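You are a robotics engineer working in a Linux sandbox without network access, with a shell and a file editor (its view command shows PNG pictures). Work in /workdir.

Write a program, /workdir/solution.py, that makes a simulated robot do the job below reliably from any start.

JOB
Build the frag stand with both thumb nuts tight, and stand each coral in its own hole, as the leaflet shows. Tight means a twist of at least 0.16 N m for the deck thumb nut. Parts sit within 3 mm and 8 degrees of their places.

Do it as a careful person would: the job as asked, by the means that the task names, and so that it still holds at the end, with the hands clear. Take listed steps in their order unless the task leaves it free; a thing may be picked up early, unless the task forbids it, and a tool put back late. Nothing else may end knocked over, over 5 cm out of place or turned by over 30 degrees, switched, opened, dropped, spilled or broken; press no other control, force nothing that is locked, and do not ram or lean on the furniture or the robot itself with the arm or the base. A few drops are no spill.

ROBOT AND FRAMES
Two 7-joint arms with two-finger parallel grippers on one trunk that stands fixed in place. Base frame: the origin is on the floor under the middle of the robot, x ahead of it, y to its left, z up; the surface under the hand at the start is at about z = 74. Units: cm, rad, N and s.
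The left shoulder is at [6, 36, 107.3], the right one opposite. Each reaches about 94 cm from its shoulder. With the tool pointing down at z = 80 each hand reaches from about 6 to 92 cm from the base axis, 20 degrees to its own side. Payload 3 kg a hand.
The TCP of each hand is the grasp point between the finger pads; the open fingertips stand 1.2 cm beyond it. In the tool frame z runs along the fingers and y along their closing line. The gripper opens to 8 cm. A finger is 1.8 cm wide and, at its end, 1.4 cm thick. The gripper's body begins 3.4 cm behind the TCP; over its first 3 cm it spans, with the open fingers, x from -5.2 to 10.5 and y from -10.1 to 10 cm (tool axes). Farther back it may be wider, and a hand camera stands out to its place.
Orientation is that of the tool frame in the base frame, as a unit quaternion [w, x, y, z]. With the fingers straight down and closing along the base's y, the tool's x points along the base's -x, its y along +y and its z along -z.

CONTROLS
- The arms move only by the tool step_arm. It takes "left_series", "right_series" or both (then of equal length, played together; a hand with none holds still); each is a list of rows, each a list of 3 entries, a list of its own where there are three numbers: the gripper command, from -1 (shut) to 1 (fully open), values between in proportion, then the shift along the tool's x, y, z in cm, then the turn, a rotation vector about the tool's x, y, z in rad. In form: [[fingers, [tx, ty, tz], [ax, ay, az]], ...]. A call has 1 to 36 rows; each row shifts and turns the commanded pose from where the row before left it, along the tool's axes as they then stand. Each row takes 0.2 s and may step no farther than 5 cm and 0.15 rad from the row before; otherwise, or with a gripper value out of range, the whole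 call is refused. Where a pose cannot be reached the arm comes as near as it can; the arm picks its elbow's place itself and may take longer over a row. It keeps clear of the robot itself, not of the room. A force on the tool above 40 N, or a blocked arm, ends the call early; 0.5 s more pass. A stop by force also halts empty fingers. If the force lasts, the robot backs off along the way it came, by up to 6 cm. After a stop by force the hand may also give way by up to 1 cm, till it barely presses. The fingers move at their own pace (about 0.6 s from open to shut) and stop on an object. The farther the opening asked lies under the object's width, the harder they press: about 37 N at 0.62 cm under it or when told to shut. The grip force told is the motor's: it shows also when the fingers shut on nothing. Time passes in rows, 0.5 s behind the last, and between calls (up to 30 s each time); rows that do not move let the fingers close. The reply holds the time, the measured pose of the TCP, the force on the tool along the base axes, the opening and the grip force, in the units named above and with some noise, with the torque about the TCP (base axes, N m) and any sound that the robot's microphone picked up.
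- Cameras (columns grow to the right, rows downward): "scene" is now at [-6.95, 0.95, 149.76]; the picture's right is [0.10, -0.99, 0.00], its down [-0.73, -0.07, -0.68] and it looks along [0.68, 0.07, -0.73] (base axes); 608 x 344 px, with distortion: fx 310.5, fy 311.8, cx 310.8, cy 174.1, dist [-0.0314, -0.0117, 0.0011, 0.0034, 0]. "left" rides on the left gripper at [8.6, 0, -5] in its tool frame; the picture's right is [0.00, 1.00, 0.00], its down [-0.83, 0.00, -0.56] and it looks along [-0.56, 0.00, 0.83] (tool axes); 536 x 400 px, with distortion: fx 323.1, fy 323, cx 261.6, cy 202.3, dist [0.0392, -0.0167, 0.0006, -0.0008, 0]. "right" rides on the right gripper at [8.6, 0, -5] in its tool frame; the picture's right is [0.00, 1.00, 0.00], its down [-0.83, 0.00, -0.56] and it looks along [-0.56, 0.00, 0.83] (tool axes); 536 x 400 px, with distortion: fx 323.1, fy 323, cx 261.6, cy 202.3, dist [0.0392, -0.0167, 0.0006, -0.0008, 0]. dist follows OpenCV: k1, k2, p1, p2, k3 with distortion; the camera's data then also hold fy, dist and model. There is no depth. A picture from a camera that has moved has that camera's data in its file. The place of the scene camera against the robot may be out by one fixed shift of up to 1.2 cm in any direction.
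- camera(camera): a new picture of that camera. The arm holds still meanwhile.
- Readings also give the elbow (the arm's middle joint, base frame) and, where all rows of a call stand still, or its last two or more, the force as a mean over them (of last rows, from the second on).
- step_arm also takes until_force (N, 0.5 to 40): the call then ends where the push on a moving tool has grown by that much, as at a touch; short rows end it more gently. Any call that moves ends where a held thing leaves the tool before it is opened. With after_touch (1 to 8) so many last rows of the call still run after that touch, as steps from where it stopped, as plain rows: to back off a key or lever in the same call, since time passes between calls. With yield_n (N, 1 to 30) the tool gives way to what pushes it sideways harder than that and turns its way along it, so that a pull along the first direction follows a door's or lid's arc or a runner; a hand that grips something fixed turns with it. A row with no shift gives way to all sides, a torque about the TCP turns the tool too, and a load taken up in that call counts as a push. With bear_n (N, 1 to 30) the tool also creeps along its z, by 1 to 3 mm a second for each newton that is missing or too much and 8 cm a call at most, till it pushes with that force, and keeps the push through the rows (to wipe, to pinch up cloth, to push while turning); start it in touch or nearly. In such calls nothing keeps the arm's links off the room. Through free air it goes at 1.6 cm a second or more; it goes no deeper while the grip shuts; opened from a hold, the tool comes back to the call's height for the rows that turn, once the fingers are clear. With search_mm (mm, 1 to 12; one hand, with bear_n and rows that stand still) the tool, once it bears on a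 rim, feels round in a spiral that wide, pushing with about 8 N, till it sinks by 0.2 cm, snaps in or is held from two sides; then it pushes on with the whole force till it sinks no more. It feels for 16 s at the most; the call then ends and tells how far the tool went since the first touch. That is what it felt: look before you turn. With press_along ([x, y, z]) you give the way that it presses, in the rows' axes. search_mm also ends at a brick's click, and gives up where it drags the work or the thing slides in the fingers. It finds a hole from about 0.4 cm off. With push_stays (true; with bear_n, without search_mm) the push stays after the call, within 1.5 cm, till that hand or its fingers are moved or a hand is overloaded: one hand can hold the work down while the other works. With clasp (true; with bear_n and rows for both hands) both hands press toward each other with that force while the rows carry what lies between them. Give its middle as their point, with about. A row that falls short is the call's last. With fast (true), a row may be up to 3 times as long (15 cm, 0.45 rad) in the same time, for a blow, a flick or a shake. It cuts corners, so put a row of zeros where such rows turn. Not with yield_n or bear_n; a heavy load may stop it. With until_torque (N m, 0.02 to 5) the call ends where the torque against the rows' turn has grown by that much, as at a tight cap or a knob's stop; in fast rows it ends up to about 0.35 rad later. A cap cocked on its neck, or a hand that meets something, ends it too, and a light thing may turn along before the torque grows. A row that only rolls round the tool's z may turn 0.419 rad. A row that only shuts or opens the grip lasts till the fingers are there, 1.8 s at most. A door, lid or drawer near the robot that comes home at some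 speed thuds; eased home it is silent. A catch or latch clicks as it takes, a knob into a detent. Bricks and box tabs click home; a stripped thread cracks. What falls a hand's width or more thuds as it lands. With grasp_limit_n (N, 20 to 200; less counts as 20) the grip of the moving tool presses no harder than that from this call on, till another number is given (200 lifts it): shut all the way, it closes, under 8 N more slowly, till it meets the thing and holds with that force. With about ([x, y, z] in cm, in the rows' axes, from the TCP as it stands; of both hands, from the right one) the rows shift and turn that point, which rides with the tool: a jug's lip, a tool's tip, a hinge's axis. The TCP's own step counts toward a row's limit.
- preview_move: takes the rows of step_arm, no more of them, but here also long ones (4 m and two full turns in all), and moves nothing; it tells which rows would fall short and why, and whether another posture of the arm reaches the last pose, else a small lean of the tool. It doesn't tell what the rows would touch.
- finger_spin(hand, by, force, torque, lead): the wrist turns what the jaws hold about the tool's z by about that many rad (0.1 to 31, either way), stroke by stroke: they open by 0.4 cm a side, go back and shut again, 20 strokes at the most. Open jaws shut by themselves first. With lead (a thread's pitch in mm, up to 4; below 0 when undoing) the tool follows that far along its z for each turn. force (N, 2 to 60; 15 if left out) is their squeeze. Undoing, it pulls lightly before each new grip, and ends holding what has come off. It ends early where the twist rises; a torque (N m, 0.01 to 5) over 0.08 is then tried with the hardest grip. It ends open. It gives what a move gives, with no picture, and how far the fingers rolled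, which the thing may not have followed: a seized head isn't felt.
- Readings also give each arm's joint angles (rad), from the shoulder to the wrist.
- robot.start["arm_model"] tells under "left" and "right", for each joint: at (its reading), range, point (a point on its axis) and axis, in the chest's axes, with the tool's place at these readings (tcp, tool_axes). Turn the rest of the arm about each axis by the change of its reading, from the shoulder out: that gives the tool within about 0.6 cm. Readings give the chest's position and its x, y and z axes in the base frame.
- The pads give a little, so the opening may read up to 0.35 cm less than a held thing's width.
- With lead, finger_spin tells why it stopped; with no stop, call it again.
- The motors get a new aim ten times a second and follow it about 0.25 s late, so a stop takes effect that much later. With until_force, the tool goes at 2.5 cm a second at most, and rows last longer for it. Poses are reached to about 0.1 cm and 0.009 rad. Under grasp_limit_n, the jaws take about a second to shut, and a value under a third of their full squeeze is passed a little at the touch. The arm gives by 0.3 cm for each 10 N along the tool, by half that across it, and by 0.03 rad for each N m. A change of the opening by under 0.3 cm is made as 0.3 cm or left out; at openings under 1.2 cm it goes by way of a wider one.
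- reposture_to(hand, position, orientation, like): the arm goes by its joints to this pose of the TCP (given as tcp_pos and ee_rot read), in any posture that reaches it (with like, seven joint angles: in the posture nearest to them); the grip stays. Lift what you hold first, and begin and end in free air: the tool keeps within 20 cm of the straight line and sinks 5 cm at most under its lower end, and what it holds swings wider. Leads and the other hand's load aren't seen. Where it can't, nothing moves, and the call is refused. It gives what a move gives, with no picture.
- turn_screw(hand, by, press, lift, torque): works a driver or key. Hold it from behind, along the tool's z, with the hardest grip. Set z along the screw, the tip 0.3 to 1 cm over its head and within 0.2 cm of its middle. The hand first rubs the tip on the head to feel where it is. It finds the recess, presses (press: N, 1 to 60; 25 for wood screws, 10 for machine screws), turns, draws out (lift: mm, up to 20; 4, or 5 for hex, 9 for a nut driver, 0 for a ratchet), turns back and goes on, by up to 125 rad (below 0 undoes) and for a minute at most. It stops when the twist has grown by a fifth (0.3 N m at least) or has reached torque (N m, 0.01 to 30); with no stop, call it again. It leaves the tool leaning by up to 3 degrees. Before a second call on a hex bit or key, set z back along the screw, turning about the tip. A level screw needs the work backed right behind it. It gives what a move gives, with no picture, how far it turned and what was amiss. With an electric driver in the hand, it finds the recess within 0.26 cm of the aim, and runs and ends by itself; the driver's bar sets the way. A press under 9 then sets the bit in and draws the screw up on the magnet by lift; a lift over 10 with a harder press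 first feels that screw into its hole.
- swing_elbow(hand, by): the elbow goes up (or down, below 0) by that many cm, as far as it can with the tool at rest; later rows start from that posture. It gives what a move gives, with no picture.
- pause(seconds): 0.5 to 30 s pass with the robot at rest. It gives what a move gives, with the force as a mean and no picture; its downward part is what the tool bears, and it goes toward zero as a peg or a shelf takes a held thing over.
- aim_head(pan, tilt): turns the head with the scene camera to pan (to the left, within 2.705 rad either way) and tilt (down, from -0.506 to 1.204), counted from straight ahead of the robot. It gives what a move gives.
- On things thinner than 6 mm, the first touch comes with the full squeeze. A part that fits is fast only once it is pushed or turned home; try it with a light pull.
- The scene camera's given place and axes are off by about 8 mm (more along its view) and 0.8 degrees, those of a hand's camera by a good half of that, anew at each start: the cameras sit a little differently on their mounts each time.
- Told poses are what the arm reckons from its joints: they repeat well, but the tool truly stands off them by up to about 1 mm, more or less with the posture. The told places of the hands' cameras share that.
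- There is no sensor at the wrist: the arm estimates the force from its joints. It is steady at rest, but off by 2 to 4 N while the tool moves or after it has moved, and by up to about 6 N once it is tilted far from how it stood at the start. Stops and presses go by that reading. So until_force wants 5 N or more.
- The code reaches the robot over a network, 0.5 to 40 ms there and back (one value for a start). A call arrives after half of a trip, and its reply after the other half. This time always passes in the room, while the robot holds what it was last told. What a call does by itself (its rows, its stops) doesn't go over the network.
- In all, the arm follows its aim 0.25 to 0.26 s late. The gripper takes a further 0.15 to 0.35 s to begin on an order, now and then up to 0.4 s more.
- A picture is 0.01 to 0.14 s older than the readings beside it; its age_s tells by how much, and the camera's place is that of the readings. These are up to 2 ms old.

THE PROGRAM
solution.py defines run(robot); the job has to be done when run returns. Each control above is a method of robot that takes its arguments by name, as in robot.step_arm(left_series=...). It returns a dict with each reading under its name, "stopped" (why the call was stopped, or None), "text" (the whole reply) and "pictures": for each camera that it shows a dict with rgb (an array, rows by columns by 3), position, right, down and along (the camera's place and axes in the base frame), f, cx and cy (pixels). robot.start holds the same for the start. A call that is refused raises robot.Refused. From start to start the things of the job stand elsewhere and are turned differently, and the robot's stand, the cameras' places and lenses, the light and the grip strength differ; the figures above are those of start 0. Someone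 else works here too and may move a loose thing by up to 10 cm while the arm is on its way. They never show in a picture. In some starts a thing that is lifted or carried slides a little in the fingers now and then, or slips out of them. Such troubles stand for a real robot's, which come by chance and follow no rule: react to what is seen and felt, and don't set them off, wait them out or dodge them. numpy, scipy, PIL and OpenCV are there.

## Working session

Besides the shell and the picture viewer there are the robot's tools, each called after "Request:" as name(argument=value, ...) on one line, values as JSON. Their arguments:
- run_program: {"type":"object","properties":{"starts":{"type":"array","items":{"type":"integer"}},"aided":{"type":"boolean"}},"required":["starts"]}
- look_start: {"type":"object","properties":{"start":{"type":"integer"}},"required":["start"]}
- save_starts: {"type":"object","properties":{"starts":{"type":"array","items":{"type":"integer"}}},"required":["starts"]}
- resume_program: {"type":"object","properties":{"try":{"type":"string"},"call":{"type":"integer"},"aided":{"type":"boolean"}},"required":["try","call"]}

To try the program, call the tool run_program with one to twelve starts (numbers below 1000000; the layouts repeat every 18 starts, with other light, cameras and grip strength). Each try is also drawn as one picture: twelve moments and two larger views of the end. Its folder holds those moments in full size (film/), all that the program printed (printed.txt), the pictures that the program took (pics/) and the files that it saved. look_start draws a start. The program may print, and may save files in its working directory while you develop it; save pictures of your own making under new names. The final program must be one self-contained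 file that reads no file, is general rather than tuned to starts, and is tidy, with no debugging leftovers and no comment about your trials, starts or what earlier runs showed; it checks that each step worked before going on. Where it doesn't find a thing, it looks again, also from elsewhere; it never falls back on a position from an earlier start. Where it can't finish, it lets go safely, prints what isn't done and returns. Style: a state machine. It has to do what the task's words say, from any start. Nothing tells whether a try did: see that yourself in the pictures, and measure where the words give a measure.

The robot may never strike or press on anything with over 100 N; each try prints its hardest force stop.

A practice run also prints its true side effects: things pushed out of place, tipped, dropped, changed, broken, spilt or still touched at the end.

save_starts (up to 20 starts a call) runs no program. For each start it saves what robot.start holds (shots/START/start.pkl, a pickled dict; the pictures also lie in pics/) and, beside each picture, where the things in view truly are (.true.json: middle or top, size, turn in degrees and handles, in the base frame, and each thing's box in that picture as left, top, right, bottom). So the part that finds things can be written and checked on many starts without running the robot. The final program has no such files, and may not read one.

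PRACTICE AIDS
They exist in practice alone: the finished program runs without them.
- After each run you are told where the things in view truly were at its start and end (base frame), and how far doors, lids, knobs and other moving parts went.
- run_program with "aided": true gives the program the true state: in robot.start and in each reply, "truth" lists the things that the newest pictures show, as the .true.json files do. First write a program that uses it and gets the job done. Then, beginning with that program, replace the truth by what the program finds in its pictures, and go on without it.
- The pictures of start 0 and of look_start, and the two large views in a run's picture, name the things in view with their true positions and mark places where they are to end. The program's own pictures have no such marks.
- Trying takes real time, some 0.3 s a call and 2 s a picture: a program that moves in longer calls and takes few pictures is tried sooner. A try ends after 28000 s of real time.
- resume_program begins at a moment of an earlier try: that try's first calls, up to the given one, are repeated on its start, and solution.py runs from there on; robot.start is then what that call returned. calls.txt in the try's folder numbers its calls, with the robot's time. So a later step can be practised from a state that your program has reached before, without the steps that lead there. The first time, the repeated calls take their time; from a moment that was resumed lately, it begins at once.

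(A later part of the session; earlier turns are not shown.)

```bash
cd /workdir && cat dev/p1_base.py dev/p2_view.py
```

```text
"""Build the frag stand and stand each coral in its hole.

The hand cameras survey the table and are calibrated on the holes of the white plates.  Each part
is found by fitting its shape to the pictures, taken with a grip that a collision model allows,
and felt into its place.  A state machine runs the steps in the leaflet's order and checks each.
Lengths are in cm, angles in rad.
"""
import collections
import itertools
import math
from dataclasses import dataclass, replace

import cv2
import numpy as np
from scipy import ndimage, optimize, spatial
from scipy.spatial.transform import Rotation

# ---------------------------------------------------------------- the kit

TABLE = 74.0
HANDS = ("left", "right")
UP = np.array([0.0, 0.0, 1.0])

THICK = 0.8
BASE_TOP, BASE_HALF = 77.0, (15.0, 6.2)
STUDS, STUD_TOP, STUD_RADIUS = ((-13.5, 3.3), (13.5, 3.3)), 82.7, 0.3
BASE_HOLES = tuple((u, -3.7) for u in (-12.0, -7.2, -2.4, 2.4, 7.2, 12.0))
DECK_REST_TOP, DECK_TOP, DECK_HALF = 76.6, 81.8, (15.0, 2.5)
DECK_HOLES = tuple((u, 0.0) for u in (-9.2, -4.6, 0.0, 4.6, 9.2))
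DECK_EYES = ((-13.5, 0.0), (13.5, 0.0))
REST_HALF = (14.0, 2.0)
STEM = 1.6
RACK_TOP, RACK_HALF = 76.4, (9.0, 6.0)
RACK_HOLES = tuple((u, v) for u in (-5.8, 0.0, 5.8) for v in (-3.0, 3.0))
BASE_BORES = tuple((u, v, 0.6) for u, v in BASE_HOLES)
DECK_BORES = tuple((u, v, 0.6) for u, v in DECK_HOLES) + tuple((u, v, 0.35) for u, v in DECK_EYES)
RACK_BORES = tuple((u, v, 0.7) for u, v in RACK_HOLES)
LEAFLET_HALF, LEAFLET_DEPTH, LEAFLET_TOP = 21.0, 14.3, 101.0


# ---------------------------------------------------------------- geometry

def unit(v):
    return v / np.maximum(np.linalg.norm(v, axis=-1, keepdims=True), 1e-9)


def turn(vector):
    """Rotation matrix of a rotation vector."""
    return Rotation.from_rotvec(vector).as_matrix()


def turn_vector(matrix):
    return Rotation.from_matrix(matrix).as_rotvec()


def heading(angle):
    return np.array([math.cos(angle), math.sin(angle), 0.0])


def wrap(angle):
    return (angle + math.pi) % math.tau - math.pi


def pointing_down(yaw, pitch=0.0):
    """Tool axes with the fingers down; a positive pitch lowers the camera's side."""
    return turn(UP * yaw) @ turn([0.0, -pitch, 0.0]) @ np.diag([-1.0, 1.0, -1.0])


def across(axis):
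    """Two unit vectors square to an axis and to each other."""
    x, y, z = axis
    sign = math.copysign(1.0, z)
    a = -1.0 / (sign + z)
    return (np.array([1.0 + sign * x * x * a, sign * x * y * a, -sign * x]),
            np.array([x * y * a, sign + y * y * a, -y]))


def ring(count):
    angles = np.arange(count) * math.tau / count
    return np.c_[np.cos(angles), np.sin(angles), np.zeros(count)]


def box_corners(low, high):
    return np.array(list(itertools.product(*zip(low, high))), float)


@dataclass(eq=False)
class Plate:
    """A level thing: the place of its middle, its turn and the height of its top."""
    x: float
    y: float
    yaw: float
    top: float

    @property
    def axes(self):
        return turn(UP * self.yaw)

    @property
    def middle(self):
        return np.array([self.x, self.y, self.top])

    def shifted(self, change):
        return Plate(self.x + change[0], self.y + change[1], self.yaw + change[5], self.top)

    def follow(self, other):
        self.x, self.y, self.yaw = other.x, other.y, other.yaw

    def at(self, u, v, z=None):
        return self.points([[u, v, self.top if z is None else z]])[0]

    def points(self, local):
        """Base-frame places of points given as (along, across, height over the floor)."""
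        return np.asarray(local, float) @ self.axes.T + [self.x, self.y, 0.0]

    def local(self, points):
        return (np.asarray(points, float) - [self.x, self.y, 0.0]) @ self.axes

    def box(self, half, low, high):
        return self.points(box_corners((-half[0], -half[1], low), (half[0], half[1], high)))


# A finger in slices: half its width, its thickness, and from where to where along the tool.
FINGER = ((0.9, 1.33, -0.6, 1.2), (0.95, 1.7, -1.1, -0.6), (1.0, 2.1, -1.6, -1.1), (1.05, 2.6, -3.4, -1.6))


def finger_boxes(opening):
    """Both fingers as boxes (low corner, high corner) in the tool frame."""
    boxes = []
    for half_x, thick, z0, z1 in FINGER:
        boxes.append(((-half_x, opening / 2, z0), (half_x, opening / 2 + thick, z1)))
        boxes.append(((-half_x, -opening / 2 - thick, z0), (half_x, -opening / 2, z1)))
    return boxes


# ---------------------------------------------------------------- pictures

TABLE_COLOUR = np.array([0.44, 0.50, 0.55], np.float32)


class View:
    """A hand camera's picture, with the colours balanced on the table."""

    def __init__(self, picture, hand, mount, tcp, tool, opening):
        self.hand, self.mount = hand, mount
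        self.tcp, self.tool, self.opening = tcp, tool, opening
        self.told_place = np.array(picture["position"], float)
        told = np.array([picture[k] for k in ("right", "down", "along")], float).T
        self.told_axes = Rotation.from_matrix(told).as_matrix()
        self.lens = np.array([[picture["f"], 0.0, picture["cx"]],
                              [0.0, picture.get("fy", picture["f"]), picture["cy"]], [0.0, 0.0, 1.0]])
        self.dist = np.array(picture.get("dist", [0.0] * 5), float)
        self.raw = np.asarray(picture["rgb"])
        self.gain = np.ones(3, np.float32)
        self.maps = {}
        self.correct()

    @property
    def rgb(self):
        return self.raw * self.gain

    def correct(self, margin=6):
        """Apply the mount's calibration and mask the fingers."""
        self.place = self.told_place + self.told_axes @ self.mount[:3]
        self.axes = self.told_axes @ turn(self.mount[3:])
        fingers = [box_corners(*box) @ self.tool.T + self.tcp for box in finger_boxes(self.opening)]
        self.free = self.clear = ~self.cover(fingers, margin)

    def mask(self, solids):
        """Note which pixels are clear of the fingers and of some solids."""
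        self.clear = self.free & ~self.cover(solids, 3)

    def balance(self, solids, fallback):
        """Scale the colours so that the bare table looks the same in every picture."""
        self.maps = {}
        rows, cols = np.mgrid[2:self.raw.shape[0]:5, 2:self.raw.shape[1]:5].reshape(2, -1)
        x, y, _ = self.on_level(np.c_[cols, rows], TABLE).T
        bare = (self.free & ~self.cover(solids, 5))[rows, cols] & (x > 40) & (x < 95) & (abs(y) < 60)
        colours = self.raw[rows[bare], cols[bare]].astype(np.float32) + 1
        colours = colours[colours.max(axis=1) < 243]
        if len(colours) < 250:
            self.gain = fallback
            return
        blueness = colours[:, 2] / colours[:, 0]
        low, high = np.percentile(blueness, (45, 90))
        self.gain = TABLE_COLOUR / np.median(colours[(blueness >= low) & (blueness <= high)], axis=0)

    def project(self, points):
        """Pixels of points; points behind the camera land far outside the picture."""
        local = (points - self.place) @ self.axes
        depth = np.maximum(local[..., 2], 0.05)
        x, y = local[..., 0] / depth, local[..., 1] / depth
        r2 = np.minimum(x * x + y * y, 1.5)
        k1, k2, p1, p2, k3 = self.dist
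        radial = 1 + r2 * (k1 + r2 * (k2 + r2 * k3))
        near = r2 < 1.5
        xd = x * radial + near * (2 * p1 * x * y + p2 * (r2 + 2 * x * x))
        yd = y * radial + near * (p1 * (r2 + 2 * y * y) + 2 * p2 * x * y)
        return np.stack([xd * self.lens[0, 0] + self.lens[0, 2], yd * self.lens[1, 1] + self.lens[1, 2]], -1)

    def normalised(self, pixels):
        return cv2.undistortPoints(np.asarray(pixels, float).reshape(-1, 1, 2), self.lens, self.dist)[:, 0]

    def on_level(self, pixels, z):
        """Where the rays through pixels meet a level plane."""
        flat = self.normalised(pixels)
        rays = np.c_[flat, np.ones(len(flat))] @ self.axes.T
        return self.place + rays * ((z - self.place[2]) / np.minimum(rays[:, 2:], -1e-3))

    def cover(self, solids, margin=0):
        """Mask of the pixels that convex solids, each given by its corners, take up."""
        mask = np.zeros(self.raw.shape[:2], np.uint8)
        for corners in solids:
            depth = (corners - self.place) @ self.axes[:, 2]
            front, behind = depth > 1.0, depth <= 1.0
            if not front.any():
                continue
            share = (depth[front, None] - 1.0) / (depth[front, None] - depth[behind])
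            cuts = corners[front, None] + share[..., None] * (corners[behind] - corners[front, None])
            pixels = self.project(np.r_[corners[front], cuts.reshape(-1, 3)])
            cv2.fillConvexPoly(mask, cv2.convexHull(np.round(pixels).astype(np.int32)), 1)
        if margin:
            mask = cv2.dilate(mask, np.ones((2 * margin + 1,) * 2, np.uint8))
        return mask > 0

    def sample(self, image, points, usable=None):
        """Values of an image at points (a two-dimensional array of them), and where they count."""
        pixels = self.project(points).astype(np.float32)
        values = cv2.remap(image, pixels, None, cv2.INTER_LINEAR, borderMode=cv2.BORDER_REPLICATE)
        mask = (self.free if usable is None else usable).astype(np.uint8)
        return values, cv2.remap(mask, pixels, None, cv2.INTER_NEAREST) > 0

    def scale(self, points, directions):
        """Pixels per cm for small steps from points along directions."""
        return np.linalg.norm(self.project(points + 0.1 * directions) - self.project(points), axis=-1) * 10

    def edges(self, image, points, normals, reach, usable=None):
        """Offset along each normal to the steepest rise of an image, and how clear that rise is."""
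        steps = np.linspace(-1.3 * reach, 1.3 * reach, 53)
        values, seen = self.sample(image, points[:, None] + steps[:, None] * normals[:, None], usable)
        rise = ndimage.gaussian_filter1d(values, 2.0, axis=1, order=1, mode="nearest")
        rows, best = np.arange(len(points)), 6 + rise[:, 6:-6].argmax(axis=1)
        before, peak, after = (rise[rows, best + k] for k in (-1, 0, 1))
        shift = np.clip((before - after) / np.minimum(2 * (before - 2 * peak + after), -1e-9), -0.5, 0.5)
        contrast = (values[rows, best + 5] - values[rows, best - 5]) / (values[rows, best] + 0.08)
        clear = seen[:, 10:-10].all(axis=1) & (peak >= before) & (peak >= after)
        return steps[best] + shift * (steps[1] - steps[0]), np.clip(contrast / 0.15, 0, 1) * clear


def nearest_views(views, point, count):
    showing = [view for view in views if view.sample(view.raw, point + ring(4)[None] * 1.2)[1].all()]
    return sorted(showing, key=lambda view: np.linalg.norm(view.place - point))[:count]


def robust_solve(rows, targets, weights, scale, damping):
    """Weighted linear least squares that lets outliers go; also gives the final weights."""
    used = weights
    for spread in (4 * scale, 2 * scale, scale, scale, scale):
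        solution = np.linalg.solve(rows.T @ (rows * used[:, None]) + np.diag(damping), rows.T @ (used * targets))
        used = weights / (1 + ((rows @ solution - targets) / spread) ** 2) ** 2
    return solution, used


CELL = 0.4
GRID = np.stack(np.meshgrid(np.arange(26.0, 112.0, CELL), np.arange(-74.0, 74.0, CELL), [0.0], indexing="ij"), -1)[:, :, 0]


def top_down(views, images, z):
    """The mean of several pictures' maps, laid on the grid at a height."""
    total, count = np.zeros((2, *GRID.shape[:2]), np.float32)
    for view, image in zip(views, images):
        values, seen = view.sample(image, GRID + UP * z)
        total += values * seen
        count += seen
    return total / (count + 0.7)


def best_match(layers, yaws, reach, x_range):
    """Score, place and turn at which patterns, functions of (along, across), suit their maps best."""
    span = np.arange(-int(reach / CELL), int(reach / CELL) + 1) * CELL
    dx, dy = np.meshgrid(span, span, indexing="ij")
    allowed = (GRID[..., 0] > x_range[0]) & (GRID[..., 0] < x_range[1]) & (abs(GRID[..., 1]) < 42)
    best = (-np.inf, 0.0, 0.0, 0.0)
    for yaw in yaws:
        c, s = math.cos(yaw), math.sin(yaw)
        score = np.where(allowed, 0.0, -9.0)
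        for image, pattern in layers:
            kernel = pattern(c * dx + s * dy, c * dy - s * dx).astype(np.float32)
            score += cv2.filter2D(image, -1, kernel / abs(kernel).sum(), borderType=cv2.BORDER_REPLICATE)
        i, j = np.unravel_index(score.argmax(), score.shape)
        best = max(best, (score[i, j], *GRID[i, j, :2], yaw))
    return best


# ---------------------------------------------------------------- white plates and calibration

def fit_hole(view, brightness, centre, radius):
    """Centre and radius of the dark round hole near a point, or None."""
    spokes, centre = ring(32), centre.copy()
    for reach in (0.3, 0.2):
        offsets, weights = view.edges(brightness, centre + radius * spokes, spokes, reach)
        if weights.sum() < 26:
            return None
        step, used = robust_solve(np.c_[spokes[:, :2], np.ones(32)], offsets, weights, 0.05, [1e-3] * 3)
        centre[:2] += step[:2]
        radius += step[2]
    return (centre, radius) if used.sum() > 20 and 0.25 < radius < 0.85 else None


def find_holes(view, level=RACK_TOP):
    """Holes in the white plates that a picture shows, as points at the plates' height."""
    red = np.ascontiguousarray(view.rgb[..., 0])
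    around = cv2.morphologyEx(cv2.GaussianBlur(red, (0, 0), 1), cv2.MORPH_CLOSE, np.ones((41, 41), np.uint8))
    dark = (red < 0.7 * around) & (around > TABLE_COLOUR[0]) & view.free
    _, _, stats, middles = cv2.connectedComponentsWithStats(dark.astype(np.uint8))
    holes = []
    for area, pixel in zip(stats[1:, cv2.CC_STAT_AREA], middles[1:]):
        centre, right, below = view.on_level(pixel + np.array([[0, 0], [1, 0], [0, 1]]), level)
        radius = math.sqrt(area * abs(np.cross(right - centre, below - centre)[2]) / math.pi)
        hole = fit_hole(view, red, centre, radius) if area > 12 and 0.2 < radius < 0.9 else None
        if hole:
            holes.append(hole[0])
    return holes


def match_holes(holes, pattern, pitch, top):
    """The plate whose pattern explains most holes, and how many of its own holes were met."""
    local = np.c_[pattern, np.full(len(pattern), top)]
    best = (0.0, 0, None)
    for a, b in itertools.permutations(holes, 2):
        if abs(np.linalg.norm(b - a) - 2 * pitch) < 0.6 and (b - a)[0] >= 0:
            yaw = math.atan2(b[1] - a[1], b[0] - a[0])
            offsets = local[:, :2] @ turn(UP * yaw)[:2, :2].T
            middles = (a + b)[:2] / 2 - offsets
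            gaps = np.linalg.norm((middles[:, None] + offsets)[:, :, None] - holes[:, :2], axis=-1).min(axis=2)
            scores = np.clip(1.5 - gaps, 0, 1).sum(axis=1)
            k = scores.argmax()
            if scores[k] > best[0]:
                best = (scores[k], int((gaps[k] < 1.0).sum()), Plate(*middles[k], yaw, top))
    return best[2], best[1]


def merge_holes(holes):
    """One place for each hole, out of the sightings in several pictures."""
    groups = []
    for hole in holes:
        group = next((g for g in groups if np.linalg.norm(np.mean(g, axis=0) - hole) < 1.5), None)
        if group is None:
            groups.append([hole])
        else:
            group.append(hole)
    return np.array([np.mean(g, axis=0) for g in groups]).reshape(-1, 3)


def find_white_plates(views, calibrate=False):
    """The deck on its rest and the racks; can fit the cameras' mounts to their holes on the way."""
    sightings = [(view, hole) for view in views for hole in find_holes(view)]
    holes = merge_holes([hole for _, hole in sightings])
    plates, matches = [], []
    for pattern, pitch, top, least in ((DECK_HOLES + DECK_EYES, 4.6, DECK_REST_TOP, 6),
                                       (RACK_HOLES, 5.8, RACK_TOP, 5), (RACK_HOLES, 5.8, RACK_TOP, 5)):
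        plate, met = match_holes(holes, pattern, pitch, top)
        if met < least:
            continue
        for u, v in pattern:
            holes = holes[np.linalg.norm(holes - plate.at(u, v), axis=1) > 1.5]
            matches += [(len(plates), u, v, view, view.normalised(view.project(hole))[0])
                        for view, hole in sightings if np.linalg.norm(hole - plate.at(u, v)) < 1.6]
        plates.append(plate)
    if calibrate and matches:
        adjust_bundle(views, plates, matches)
    decks = [p for p in plates if p.top == DECK_REST_TOP]
    return (decks[0] if decks else None), [p for p in plates if p.top == RACK_TOP]


def adjust_bundle(views, plates, matches):
    """Refine the plates' places and both cameras' mounts together."""
    index, u, v, seen_by, seen = zip(*matches)
    index, u, v, seen = map(np.array, (index, u, v, seen))
    side = np.array([HANDS.index(view.hand) for view in seen_by])
    places = np.array([view.told_place for view in seen_by])
    axes = np.array([view.told_axes for view in seen_by])
    tops = np.array([plate.top for plate in plates])[index]
    spread = np.tile([0.5] * 3 + [0.008] * 3, 2)

    def errors(values):
        mounts = values[:12].reshape(2, 6)
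        x, y, yaw = values[12:].reshape(-1, 3)[index].T
        points = np.c_[x + u * np.cos(yaw) - v * np.sin(yaw), y + u * np.sin(yaw) + v * np.cos(yaw), tops]
        local = np.einsum("ni,nij->nj", points - places, axes) - mounts[side, :3]
        local = np.einsum("ni,nij->nj", local, turn(mounts[:, 3:])[side])
        return np.r_[((local[:, :2] / local[:, 2:] - seen) / 0.0015).ravel(), values[:12] / spread]

    start = np.r_[np.zeros(12), np.ravel([(p.x, p.y, p.yaw) for p in plates])]
    values = optimize.least_squares(errors, start, loss="soft_l1", f_scale=1.5, x_scale="jac").x
    for plate, (x, y, yaw) in zip(plates, values[12:].reshape(-1, 3)):
        plate.x, plate.y, plate.yaw = x, y, yaw
    for view in views:
        view.mount[:] = values[:12].reshape(2, 6)[HANDS.index(view.hand)]
        view.correct()
```

```bash
cd /workdir && cat dev/p3_plates.py dev/p4_parts.py
```

```text
# ---------------------------------------------------------------- fitting outlines
# An outline is given as marks: rows of a point on an edge and the edge's direction there.

def edge_map(view):
    """Each pixel's edge as a vector at twice the angle of its normal, of length 1 on a clear edge."""
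    if "edges" not in view.maps:
        image = cv2.GaussianBlur(np.sqrt(view.rgb + 0.03), (0, 0), 1.0)
        dx, dy = (cv2.Sobel(image, -1, *order) / 8 for order in ((1, 0), (0, 1)))
        xx, yy, xy = ((a * b).sum(axis=2) for a, b in ((dx, dx), (dy, dy), (dx, dy)))
        peak = cv2.dilate(xx + yy, np.ones((5, 5), np.uint8)) + 1e-4
        view.maps["edges"] = np.dstack([xx - yy, 2 * xy]) * (view.free / peak)[..., None]
    return view.maps["edges"]


def circle_marks(middle, axis, radius, count=40):
    spokes = ring(count)[:, :2] @ np.array(across(axis))
    return np.c_[middle + radius * spokes, np.cross(axis, spokes)]


def shown_marks(view, marks, usable):
    return marks[view.sample(view.raw, marks[None, :, :3], usable)[1][0]]


def fit_outline(views, thing, outline, freedoms, count=1500):
    """The placing whose outline lies best on the pictures' edges, and the share of it that does.

    Each freedom is a likely shift and turn; the search draws placings from them, ever more narrowly.
    """
    chance, best, share = np.random.default_rng(0), np.zeros((1, len(freedoms))), 0.0
    for spread, blur in ((1.0, 2.5), (0.4, 2.0), (0.25, 1.4), (0.15, 1.0), (0.1, 0.7), (0.05, 0.7), (0.02, 0.7)):
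        draws = best[chance.integers(len(best), size=count)] + spread * chance.normal(size=(count, len(freedoms)))
        trials = np.r_[best, draws]
        centre, changes = thing.shifted(best[0] @ freedoms), (trials - best[0]) @ freedoms
        spins, met, total = turn(changes[:, 3:]).transpose(0, 2, 1), np.zeros(len(trials)), 1e-6
        for view in views:
            points, ways = np.hsplit(outline(view, centre), 2)
            if len(points):
                du, dv = unit(view.project(points + 0.02 * ways) - view.project(points)).T
                weights = np.linalg.norm(points - view.place, axis=1, keepdims=True) ** -2
                wanted = weights * np.c_[dv * dv - du * du, -2 * du * dv]
                moved = (points - centre.middle) @ spins + centre.middle + changes[:, None, :3]
                values, seen = view.sample(cv2.GaussianBlur(edge_map(view), (0, 0), blur), moved)
                met += (values * seen[..., None]).reshape(len(trials), -1) @ wanted.ravel()
                total += weights.sum() + 6 * weights.mean() / len(views)
        shares = met * math.hypot(1.0, blur) / total
        order = np.argsort(0.015 * (trials ** 2).sum(axis=1) - shares)
        best, share = trials[order[:25]], shares[order[0]]
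    return thing.shifted(best[0] @ freedoms), share


# ---------------------------------------------------------------- the large things

def mounted_deck(base):
    return Plate(*base.at(0.0, STUDS[0][1])[:2], base.yaw, DECK_TOP)


def plate_marks(view, plate, half, bores, usable):
    """A plate's upper rim, the lower rim of the sides that show, and its bores."""
    marks = [circle_marks(plate.at(u, v), UP, radius) for u, v, radius in bores]
    for axis, sign in itertools.product((0, 1), (-1, 1)):
        outward, along = sign * plate.axes[:, axis], plate.axes[:, 1 - axis]
        steps = np.arange(0.2 - half[1 - axis], half[1 - axis], 0.4)
        rim = plate.middle + half[axis] * outward + np.outer(steps, along)
        for drop in (0.0, THICK) if (view.place - rim[0]) @ outward > 0 else (0.0,):
            marks.append(np.c_[rim - UP * drop, np.tile(along, (len(rim), 1))])
    return shown_marks(view, np.concatenate(marks), usable)


def base_outline(view, base):
    return plate_marks(view, base, BASE_HALF, BASE_BORES, view.clear)


def deck_outline(view, deck):
    return plate_marks(view, deck, DECK_HALF, DECK_BORES, view.clear)


def rack_outline(view, rack):
    return plate_marks(view, rack, RACK_HALF, RACK_BORES, view.clear)


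def stand_outline(view, base):
    """The base together with the deck on it."""
    deck = mounted_deck(base)
    beside = view.clear & ~view.cover([deck.box(DECK_HALF, DECK_TOP - THICK, DECK_TOP)], 2)
    return np.r_[plate_marks(view, base, BASE_HALF, BASE_BORES, beside), deck_outline(view, deck)]


def fit_plate(views, plate, outline, shift=0.25, angle=0.012, pivot=None):
    """Fit a plate that is likely to be off by a shift, and by an angle round a pivot."""
    lever = np.zeros(3) if pivot is None else plate.middle - pivot
    freedoms = np.r_[np.eye(6)[:2] * shift, [[*np.cross(UP * angle, lever), *UP * angle]]]
    return fit_outline(views, plate, outline, freedoms, int(100 + 900 * shift / math.sqrt(len(views))))


def track_plate(view, plate, outline, pivot):
    """Where a close picture shows a plate: about where it was, unless it clearly has been pushed."""
    near, share = fit_plate([view], plate, outline, pivot=pivot)
    far, better = fit_plate([view], fit_plate([view], plate, outline, 1.0, 0.05, pivot)[0], outline, pivot=pivot)
    pushed = better > share + 0.1 and np.linalg.norm(far.local(pivot) - plate.local(pivot)) < 2.2
    return (far, better) if pushed else (near, share)


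def rectangle(half, middle=0.0):
    """The pattern of a rectangle that stands out from what is round it."""
    def pattern(u, v):
        outside = np.maximum(abs(u) - half[0], abs(v - middle) - half[1])
        return (outside < 0) - 0.7 * ((outside > 0.4) & (outside < 2.0))
    return pattern


def find_base(views, mounted):
    """The dark base, known by its row of holes or by the deck on it, or None."""
    dark, spots, white = [], [], []
    for view in views:
        blue = cv2.GaussianBlur(view.rgb[..., 2] / TABLE_COLOUR[2], (0, 0), 0.8)
        around = cv2.morphologyEx(blue, cv2.MORPH_CLOSE, np.ones((23, 23), np.uint8))
        dark.append(np.clip((0.8 - blue) * 4, 0, 1))
        spots.append(np.clip(3 * (0.9 - blue / (around + 0.01)), 0, 1) * (around < 1.0))
        white.append(np.clip((view.rgb.min(axis=2) / TABLE_COLOUR[0] - 1.1) * 4, 0, 1))

    def holes(u, v):
        gap = np.min([np.hypot(u - hole[0], v - hole[1]) for hole in BASE_HOLES], axis=0)
        return (gap < 0.55) - 0.3 * ((gap > 0.9) & (gap < 1.35))

    plate = (top_down(views, dark, BASE_TOP), rectangle(BASE_HALF))
    guesses = ((base_outline, (top_down(views, spots, BASE_TOP), holes)),
               (stand_outline, (top_down(views, white, DECK_TOP), rectangle(DECK_HALF, STUDS[0][1]))))
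    fits = []
    for outline, layer in guesses[mounted:]:
        base = Plate(*best_match([plate, layer], np.radians(np.arange(-180, 180, 3)), 19, (40, 88))[1:], BASE_TOP)
        showing = nearest_views(views, base.middle, 8)
        fits.append(fit_plate(showing, fit_plate(showing, base, outline, 0.8, 0.03)[0], outline))
    base, share = max(fits, key=lambda fit: fit[1])
    return base if share > 0.25 else None


def find_deck(views, base):
    """The deck: on its spacers, on its rest or wherever it has come to lie; or None."""
    if fit_plate(nearest_views(views, base.middle, 8), mounted_deck(base), deck_outline, 0.08, 0.004)[1] > 0.35:
        return mounted_deck(base)
    fits = []
    for top in (DECK_REST_TOP, TABLE + THICK, BASE_TOP + THICK, 79.5):
        holes = merge_holes([hole for view in views for hole in find_holes(view, top)])
        deck, met = match_holes(holes, DECK_HOLES + DECK_EYES, 4.6, top)
        if met >= 5:
            fits.append(fit_plate(views, deck, deck_outline))
    return max(fits, key=lambda fit: fit[1])[0] if fits else None


def find_leaflet(views, solids):
    """The middle of the leaflet's front edge, turned so that `across` points up the board, or None."""
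    papers = []
    for view in views:
        rgb = cv2.GaussianBlur(view.rgb, (0, 0), 0.8)
        blueness = (rgb[..., 2] - rgb[..., 0]) / (rgb[..., 2] + rgb[..., 0] + 0.05)
        papers.append(np.clip((0.06 - blueness) / 0.04, -1, 1) * (view.raw.max(axis=2) < 245) * ~view.cover(solids, 2))

    def pattern(u, v):
        width = abs(u) < LEAFLET_HALF
        beside = (abs(u) > LEAFLET_HALF + 0.5) & (abs(u) < LEAFLET_HALF + 6)
        return (width & (v > 0) & (v < 4)) * 1.0 - (width & (v < 0) & (v > -3)) - 2.0 * (beside & (abs(v - 1) < 3))

    layers = [(top_down(views, papers, TABLE), pattern)]
    score, x, y, yaw = best_match(layers, np.radians(np.arange(-126, -53)), 29, (60, 106))
    return Plate(x, y, yaw, LEAFLET_TOP) if score > 0.25 else None


@dataclass
class Scenery:
    """The large things on the table."""
    base: Plate
    deck: Plate
    racks: list
    leaflet: Plate = None
    rest: Plate = None

    @property
    def mounted(self):
        return self.deck is not None and self.deck.top == DECK_TOP

    def slabs(self):
        """Each plate with its half sizes and the height of its underside, legs included."""
        slabs = [(self.base, BASE_HALF, TABLE), *((rack, RACK_HALF, TABLE) for rack in self.racks)]
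        if self.deck:
            slabs.append((self.deck, DECK_HALF, self.deck.top - THICK))
        if self.rest:
            slabs.append((self.rest, REST_HALF, TABLE))
        return slabs

    def holes(self):
        """The mouths of all holes that take a coral."""
        plates = [(self.base, BASE_HOLES), *((rack, RACK_HOLES) for rack in self.racks)]
        return [plate.at(u, v) for plate, holes in plates + [(self.deck, DECK_HOLES)] * self.mounted for u, v in holes]

    def solids(self):
        solids = [plate.box(half, under, plate.top) for plate, half, under in self.slabs()]
        if self.leaflet:
            section = ((0.0, TABLE), (LEAFLET_DEPTH, LEAFLET_TOP), (20.0, TABLE))
            solids.append(self.leaflet.points([(u, v, z) for u in (-LEAFLET_HALF, LEAFLET_HALF) for v, z in section]))
        return solids

    def level_at(self, point):
        """Height of the surface on which a thing seen at a point rests."""
        return max([TABLE] + [plate.top for plate, half, _ in self.slabs()
                              if point[2] > plate.top and (abs(plate.local(point)[:2]) < half).all()])

    def open_ground(self, points):
        """Which points are neither on the leaflet nor behind it."""
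        if not self.leaflet:
            return np.ones(points.shape[:-1], bool)
        local = self.leaflet.local(points)
        return (local[..., 1] < 0.5) | (abs(local[..., 0]) > LEAFLET_HALF)

    def screens(self, points, rays):
        """Which rays end on a large thing, and which do so before they reach their points."""
        def on_level(z):
            return points + rays * ((z - points[:, 2:]) / np.minimum(rays[:, 2:], -1e-3))

        over, hidden = ~self.open_ground(on_level(TABLE) + [0.8, 0.0, 0.0]), np.zeros(len(points), bool)
        for plate, half, _ in self.slabs():
            for z in (plate.top, plate.top - 0.8, plate.top - 1.6):
                inside = (abs(plate.local(on_level(z))[:, :2]) < np.add(half, 0.25)).all(axis=1)
                over |= inside
                hidden |= inside & (points[:, 2] < z)
        return over, hidden


def find_scenery(views, known=None):
    """The large things, or None. Unless they are known from earlier, the cameras are calibrated too."""
    deck, racks = find_white_plates(views, calibrate=not known)
    rest = known.rest if known else deck and replace(deck, top=deck.top - THICK)
    for rack in known.racks if known else ():
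        rack, share = fit_plate(nearest_views(views, rack.middle, 6), rack, rack_outline, 0.5, 0.03)
        if share > 0.3 and len(racks) < 2 and all(np.linalg.norm(rack.middle - other.middle) > 11 for other in racks):
            racks.append(rack)
    base = find_base(views, bool(known and known.mounted))
    if base and known:
        deck = mounted_deck(base) if known.mounted else find_deck(views, base)
    if not base or not deck:
        return None
    scenery = Scenery(base, deck, racks, None, rest)
    scenery.leaflet = find_leaflet(views, scenery.solids()) or known and known.leaflet
    return scenery


# ---------------------------------------------------------------- corals, nuts and spacers

CORALS = ("branch", "dome", "polyp")
HUES = {"red": 1, "orange": 23, "yellow": 52, "green": 118, "teal": 173, "blue": 222, "purple": 267, "pink": 334}

# Each shape is a stack of cylinders: bottom, top, radius, how solid, how coloured, how bare.
PLUG = ((0.0, 1.6, 0.54, 1, 0, 1), (1.6, 2.4, 1.5, 1, 0, 1))
SHAPES = {kind: np.array(layers, np.float32) for kind, layers in {
    "branch": PLUG + ((2.4, 2.55, 1.3, 1, 1, 0), (2.55, 5.8, 0.5, 0.9, 1, 0), (3.4, 6.4, 1.1, 0.4, 1, 0)),
    "dome": PLUG + ((2.4, 3.2, 1.38, 1, 1, 0), (3.2, 3.8, 1.17, 1, 1, 0), (3.8, 4.25, 0.75, 1, 1, 0)),
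    "polyp": PLUG + ((2.4, 2.55, 1.3, 1, 1, 0), (2.55, 3.5, 1.05, 0.8, 1, 0), (3.5, 4.05, 1.33, 0.85, 0.95, 0)),
    "nut": ((0.0, 0.5, 0.7, 1, 1, 0), (0.5, 1.7, 1.22, 1, 1, 0)),
    "spacer": ((0.0, 4.0, 1.08, 1, 1, 0),)}.items()}
HEIGHTS = {"branch": 6.6, "dome": 4.4, "polyp": 4.2, "nut": 1.7, "spacer": 4.0, "deck": THICK}
# The turned pieces of each part, whose edges are sharp: bottom, top, radius.
TURNED = {"spacer": ((0.0, 4.0, 1.08),), "nut": ((0.0, 0.55, 0.78), (0.55, 1.7, 1.2)),
          **dict.fromkeys(CORALS, ((0.1, 1.6, 0.55), (1.6, 2.25, 1.51)))}
# Circles that show on each part from one end, at a bore or where the colour begins: height, radius, end.
CIRCLES = {"spacer": ((4.0, 0.49, 1), (0.0, 0.49, -1)), "nut": ((1.7, 0.33, 1), (0.0, 0.33, -1)),
           **dict.fromkeys(CORALS, ((2.4, 1.31, 1),))}


@dataclass
class Body:
    """A round part: the middle of its bottom and its axis."""
    kind: str
    colour: str
    foot: np.ndarray
    axis: np.ndarray

    def at(self, height):
        return self.foot + self.axis * height

    @property
    def middle(self):
        return self.at(HEIGHTS[self.kind] / 2)

    @property
    def tilt(self):
        return math.acos(np.clip(self.axis[2], -1, 1))

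    @property
    def plumb(self):
        return abs(self.axis[2]) == 1

    def skin(self):
        """Points all over its outside."""
        spokes = ring(14)[:, :2] @ np.array(across(self.axis))
        rings = [self.at(z) + spokes * (radius + 0.7 * (1 - solid))
                 for low, high, radius, solid in SHAPES[self.kind][:, :4]
                 for z in np.linspace(low, high, 2 + int((high - low) / 0.9))]
        return np.concatenate([*rings, self.at(HEIGHTS[self.kind]) + spokes[::3] * 0.5, self.foot[None]])

    def gap(self, points):
        """The least distance of some points from its axis."""
        return np.linalg.norm(self.spine()[:, None] - points, axis=-1).min()

    def spine(self):
        return np.linspace(self.foot, self.at(HEIGHTS[self.kind]), 7)

    def shifted(self, change):
        """This body after a shift and a turn about its middle."""
        return self.placed(self.middle + change[:3], turn(change[3:]) @ self.axis)

    def placed(self, middle, axis):
        return Body(self.kind, self.colour, middle - axis * HEIGHTS[self.kind] / 2, axis)


def body_outline(view, body):
    """The sharp edges that a picture shows of a body."""
    if body.kind == "deck":
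        along = np.cross(view.tool[:, 1], body.axis)
        marks = [circle_marks(body.at(THICK) + u * along, body.axis, radius, 20) for u, _, radius in DECK_BORES]
        return shown_marks(view, np.concatenate(marks), view.free)
    sides = np.array(across(body.axis))
    level, height = sides @ (view.place - body.foot), body.axis @ (view.place - body.foot)
    marks = [circle_marks(body.at(z), body.axis, radius) for z, radius, end in CIRCLES[body.kind] if end * (height - z) > 0]
    for low, high, radius in TURNED[body.kind]:
        for z, capped in ((low, height < low), (high, height > high)):
            rim = circle_marks(body.at(z), body.axis, radius, int(radius * 40))
            marks.append(rim[((rim[:, :3] - body.at(z)) @ sides.T @ level > radius ** 2) != capped])
        for sign in (-1, 1):
            angle = math.atan2(level[1], level[0]) + sign * math.acos(min(1.0, radius / np.linalg.norm(level)))
            side = radius * heading(angle)[:2] @ sides
            marks.append([[*(body.at(z) + side), *body.axis] for z in np.arange(low + 0.08, high, 0.16)])
    marks = np.concatenate(marks)
    rays = marks[:, :3] + unit(view.place - marks[:, :3]) * np.arange(0.3, 6.0, 0.15)[:, None, None] - body.foot
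    up, out = rays @ body.axis, np.linalg.norm(rays @ sides.T, axis=-1)
    hidden = np.any([(up > low) & (up < high) & (out < radius - 0.05) for low, high, radius in SHAPES[body.kind][:, :3]], axis=(0, 1))
    return shown_marks(view, marks[~hidden], view.free)


def wide_areas(view, mask):
    """The parts of a mask that are too wide to belong to a coral or a spacer."""
    size = int(4.2 * view.lens[0, 0] / max(view.place[2] - TABLE - 3, 12.0)) | 1
    wide = cv2.morphologyEx(mask.astype(np.uint8), cv2.MORPH_OPEN, np.ones((size, size), np.uint8))
    return cv2.dilate(wide, np.ones((7, 7), np.uint8))


def colour_maps(view, colour):
    """How far each pixel shows a colour and a bare plug, and how much it tells about either."""
    if colour not in view.maps:
        rgb = cv2.GaussianBlur(view.rgb, (0, 0), 0.6)
        hue, saturation, value = cv2.split(cv2.cvtColor(rgb, cv2.COLOR_RGB2HSV))
        vivid = np.clip((saturation - 0.33) / 0.14, 0, 1) * np.clip(value / 0.06 - 1, 0, 1)
        warmth = (rgb[..., 0] - rgb[..., 2]) / (rgb[..., 0] + rgb[..., 2] + 0.03)
        if colour == "black":
            dark = np.clip((0.7 - rgb[..., 2] / TABLE_COLOUR[2]) / 0.2, 0, 1) * (1 - vivid * (value > 0.2))
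            shadow = np.clip((-0.06 - cv2.blur(warmth, (3, 3))) / 0.04, 0, 1) * np.clip(value / 0.07 - 1.3, 0, 1)
            tells = 1 - wide_areas(view, dark > 0.1)
            maps = [dark * tells, 0 * dark, tells * (1 - 0.8 * shadow * np.minimum(2 * dark, 1)), 0 * dark]
        else:
            gaps = abs((np.arange(361)[:, None] - list(HUES.values()) + 180) % 360 - 180)
            own = vivid * (gaps.argmin(axis=1) == list(HUES).index(colour))[hue.astype(int)]
            bare = np.clip((warmth + 0.06) / 0.08, 0, 1) * (1 - vivid)
            tells = 1 - vivid * (own == 0)
            maps = [own, bare, tells, tells * (1 - wide_areas(view, (warmth > -0.06) | (view.raw[..., 2] > 250)))]
        view.maps[colour] = np.round(np.dstack(maps) * 255).astype(np.uint8)
    return view.maps[colour] * np.float32(1 / 255)


class Sight:
    """The rays of some pictures round a place, and what each of them shows."""

    def __init__(self, views, colour, centre, scenery, pitch, radius):
        span = np.arange(-radius, radius + 0.01, pitch)
        a, b = (g[np.hypot(*np.meshgrid(span, span)) <= radius] for g in np.meshgrid(span, span))
        parts = [np.zeros((0, 10))]
        for view in views:
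            first, second = across(unit(centre - view.place))
            points = centre + np.outer(a, first) + np.outer(b, second)
            values, seen = (found[0] for found in view.sample(colour_maps(view, colour), points[None], view.clear))
            rays = unit(points - view.place)
            over, hidden = scenery.screens(points, rays)
            sharp = min(1.0, 30.0 / np.linalg.norm(centre - view.place)) ** 2
            weights = values[:, 2:] * (sharp * seen * np.where(hidden, values[:, 0], 1))[:, None]
            weights[:, 1] *= 0.7 * ~over
            if colour == "black":
                weights[:, 0] *= ~over | (values[:, 0] < 0.1)
            parts.append(np.c_[points - centre, rays, values[:, :2], weights][weights[:, 0] > 0.01])
        table = np.concatenate(parts).astype(np.float32).T.copy()
        self.centre, self.pitch = centre, pitch
        self.points, self.rays, self.shown, self.weights = table[:3], table[3:6], table[6:8], table[8:]

    def paint(self, bodies, soft):
        """What the rays would show of each of several placings of one body: colour, then plug."""
        bottom, top, radius, solid, coloured, bare = SHAPES[bodies[0].kind].T[:, :, None, None]
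        feet = np.array([body.foot - self.centre for body in bodies], np.float32)
        axes = np.array([body.axis for body in bodies], np.float32)
        cos = axes @ self.rays
        sin = np.sqrt(np.maximum(1 - cos * cos, 1e-5))
        depth = -feet @ self.rays
        depth += (self.points * self.rays).sum(axis=0)
        up = (axes @ self.points - (axes * feet).sum(axis=1)[:, None] - depth * cos) / sin
        square = (self.points ** 2).sum(axis=0) - 2 * feet @ self.points + (feet ** 2).sum(axis=1)[:, None]
        side = np.sqrt(np.maximum(square - depth * depth - up * up, 1e-5))
        beyond = abs(up - (top + bottom) / 2 * sin) - (top - bottom) / 2 * sin
        flat = radius * np.maximum(abs(cos), 0.03)
        p, q = np.maximum(beyond, 0) / flat, side / radius
        size = np.sqrt(p * p + q * q)
        gap = size * (size - 1) / np.sqrt((p / flat) ** 2 + (q / radius) ** 2)
        gap = np.maximum(np.maximum(gap, side - radius), beyond - flat)
        covers = solid * np.clip(0.5 - gap / (2 * soft), 0, 1)
        tints, images = np.stack([coloured, bare], axis=1), []
        for order in (1, -1):
            image = np.zeros((2, *cos.shape), np.float32)
            for cover, tint in zip(covers[::order], tints[::order]):
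                image += cover * (tint - image)
            images.append(image)
        return np.where(cos < 0, *images).swapaxes(0, 1)

    def scores(self, bodies, soft=0.15):
        """Agreement, from 0 to 1, of each placing with the pictures."""
        painted = self.paint(bodies, soft)
        return (2 * (self.weights * painted * self.shown).sum(axis=(1, 2))
                / ((self.weights * (painted ** 2 + self.shown ** 2)).sum(axis=(1, 2)) + 0.3 / self.pitch ** 2))

    def fit(self, body, freedoms, softs):
        """The placing that suits the pictures best; each freedom is a likely shift and turn."""
        values, nudges = np.zeros(len(freedoms)), np.diag(0.04 / np.linalg.norm(freedoms * [1, 1, 1, 2, 2, 2], axis=1))
        root = np.sqrt(self.weights).ravel() * self.pitch / 0.06
        for soft in softs:
            painted = self.paint([body.shifted((values + nudge) @ freedoms) for nudge in (0 * values, *nudges)], soft)
            painted = painted.reshape(len(painted), -1)
            slopes = (painted[1:] - painted[0]) / nudges.diagonal()[:, None] * root
            misses = (self.shown.ravel() - painted[0]) * root
            values = values + np.linalg.solve(slopes @ slopes.T + np.eye(len(values)), slopes @ misses - values)
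        return body.shifted(values @ freedoms)


def freedoms_of(body):
    """How a body may be off: one that stands on either end only slides, another may also tumble."""
    if body.plumb:
        return np.eye(6)[:2] * 2.0
    return np.r_[np.eye(6)[:3] * [[2.0], [2.0], [1.0]], np.c_[np.zeros((2, 3)), across(body.axis)]]


def refine(views, body, scenery):
    """Fit a body closely; gives it with a score from 0 to 1."""
    reach = min(3.9, 1.7 + HEIGHTS[body.kind] / 2)
    sight, freedoms = Sight(views, body.colour, body.middle, scenery, reach / 24, reach), freedoms_of(body)
    body, share = fit_outline(views, sight.fit(body, freedoms, (0.3, 0.2, 0.12, 0.12)), body_outline, 0.08 * freedoms)
    sharpness = {"spacer": share / 0.45, "nut": 0.5 + share / 1.2}.get(body.kind, 1.0)
    return body, sight.scores([body])[0] * min(1.0, sharpness)


def locate(views, kind, colour, spot, scenery):
    """How a part of this kind stands or lies with its colour at a spot, and the score of that."""
    views, level = nearest_views(views, spot, 6), scenery.level_at(spot)
    rough = Sight(views, colour, spot, scenery, *((0.25, 3.0) if kind == "nut" else (0.33, 4.6)))
    standing = Body(kind, colour, np.array([spot[0], spot[1], level]), UP)
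    bodies = [rough.fit(standing, freedoms_of(standing), (0.7, 0.5, 0.3, 0.3))]
    if kind in CORALS:
        bodies += [replace(standing, foot=hole - UP * STEM) for hole in scenery.holes()
                   if np.linalg.norm(hole - standing.foot) < 1.5]
    if kind == "nut":
        bodies.append(standing.placed(bodies[0].middle, -UP))
    if kind not in CORALS or rough.scores(bodies, 0.25).max() < 0.8:
        head, radius = (1.2, 1.5) if kind in CORALS else (0.0, 1.15)
        axes = [turn(heading(angle) * tilt) @ UP for tilt, count in ((1.6, 12), (2.5, 4 * (kind in CORALS)))
                for angle in np.linspace(0, math.tau, count, endpoint=False)]
        lying = [standing.placed(standing.foot + UP * radius - head * axis * [1, 1, 0], axis) for axis in axes]
        lying = [lying[k] for k in np.argsort(-rough.scores(lying, 0.5))[:3]]
        lying = [rough.fit(body, freedoms_of(body), (0.7, 0.6, 0.5, 0.4, 0.3, 0.3)) for body in lying]
        lying = [body for body in lying if body.tilt > 0.3 and -1.7 < body.skin()[:, 2].min() - level < 1.0]
        lying = sorted(lying, key=lambda body: -rough.scores([body], 0.25)[0])[:2 if kind == "nut" else 1]
        bodies += [body for body in lying if rough.scores([body], 0.25)[0] > rough.scores(bodies, 0.25).max() - 0.02]
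    return max((refine(views, body, scenery) for body in bodies), key=lambda fit: fit[1] + 0.03 * fit[0].plumb)


def colour_spots(views, colour, scenery):
    """The places where most pictures show a patch of a colour, the clearest first."""
    hiding = scenery.solids() if colour == "black" else scenery.solids()[len(scenery.slabs()):]
    maps = [colour_maps(view, colour)[..., 0] * (view.clear & ~view.cover(hiding, 1)) for view in views]
    levels = (75.2, 76.8, 78.5, 80.5, 83.0)
    votes = np.array([top_down(views, maps, z) for z in levels])
    votes = ndimage.gaussian_filter(votes, (0, 1.3, 1.3)) - ndimage.gaussian_filter(votes, (0, 6, 6))
    votes *= scenery.open_ground(GRID)
    peaks = np.argwhere((votes == ndimage.maximum_filter(votes, (9, 11, 11))) & (votes > 0.05))
    return [GRID[i, j] + UP * levels[k] for k, i, j in sorted(peaks, key=lambda peak: -votes[tuple(peak)])]


def find_bodies(views, colour, kinds, scenery, others):
    """The bodies that can be found of some kinds of one colour; `others` are known already."""
    def apart(points, bodies):
        return all(body.gap(points) > 1.3 for body in bodies)

    for view in views:
        view.mask([body.skin() for body in others if body.colour == colour])
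    fits, best, total = {kind: [None] for kind in kinds}, [None] * len(kinds), 0.0
    spots = [spot for spot in colour_spots(views, colour, scenery) if apart(spot, others)]
    for spot in spots[:len(kinds) + (14 if colour == "black" else 6)]:
        for kind in fits:
            body, score = locate(views, kind, colour, spot, scenery)
            if apart(body.spine()[1:-1], others):
                fits[kind].append((body, score))
        for choice in itertools.product(*(fits[kind] for kind in kinds)):
            chosen = [fit for fit in choice if fit]
            worth = sum(score - 0.5 - 0.12 * (body.tilt > 0) for body, score in chosen)
            if worth > total and all(apart(a.spine(), [b]) for (a, _), (b, _) in itertools.combinations(chosen, 2)):
                best, total = choice, worth
        if total > 0.35 * len(kinds):
            break
    found, missing = [fit[0] for fit in best if fit], [kind for kind, fit in zip(kinds, best) if not fit]
    return found + (find_bodies(views, colour, missing, scenery, others + found) if found and missing else [])


def sight_held(views, body, tcp, tool):
    """How a held part sits now: as it was or sunk a little, else slid and turned between the fingers."""
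    def freedoms(shifts, sinking, turns):
        shifts = np.r_[tool.T * np.c_[shifts], [sinking * (UP - tool[:, 1] * tool[2, 1])]]
        spins = tool.T[:2] * np.c_[turns]
        return np.r_[np.c_[shifts, np.zeros((4, 3))], np.c_[np.cross(spins, body.middle - tcp), spins]]

    lever = 0.3 if body.kind == "deck" else 1.0
    sunk, share = fit_outline(views, body, body_outline, freedoms([0.08, 0.08, 0.05], 0.3, [0.01, 0.02 * lever]))
    slid, better = fit_outline(views, body, body_outline, freedoms([0.35, 0.08, 0.2], 0.5, [0.04, 0.2 * lever]))
    return (slid, better) if share < min(0.42, better - 0.1) else (sunk, share)
```

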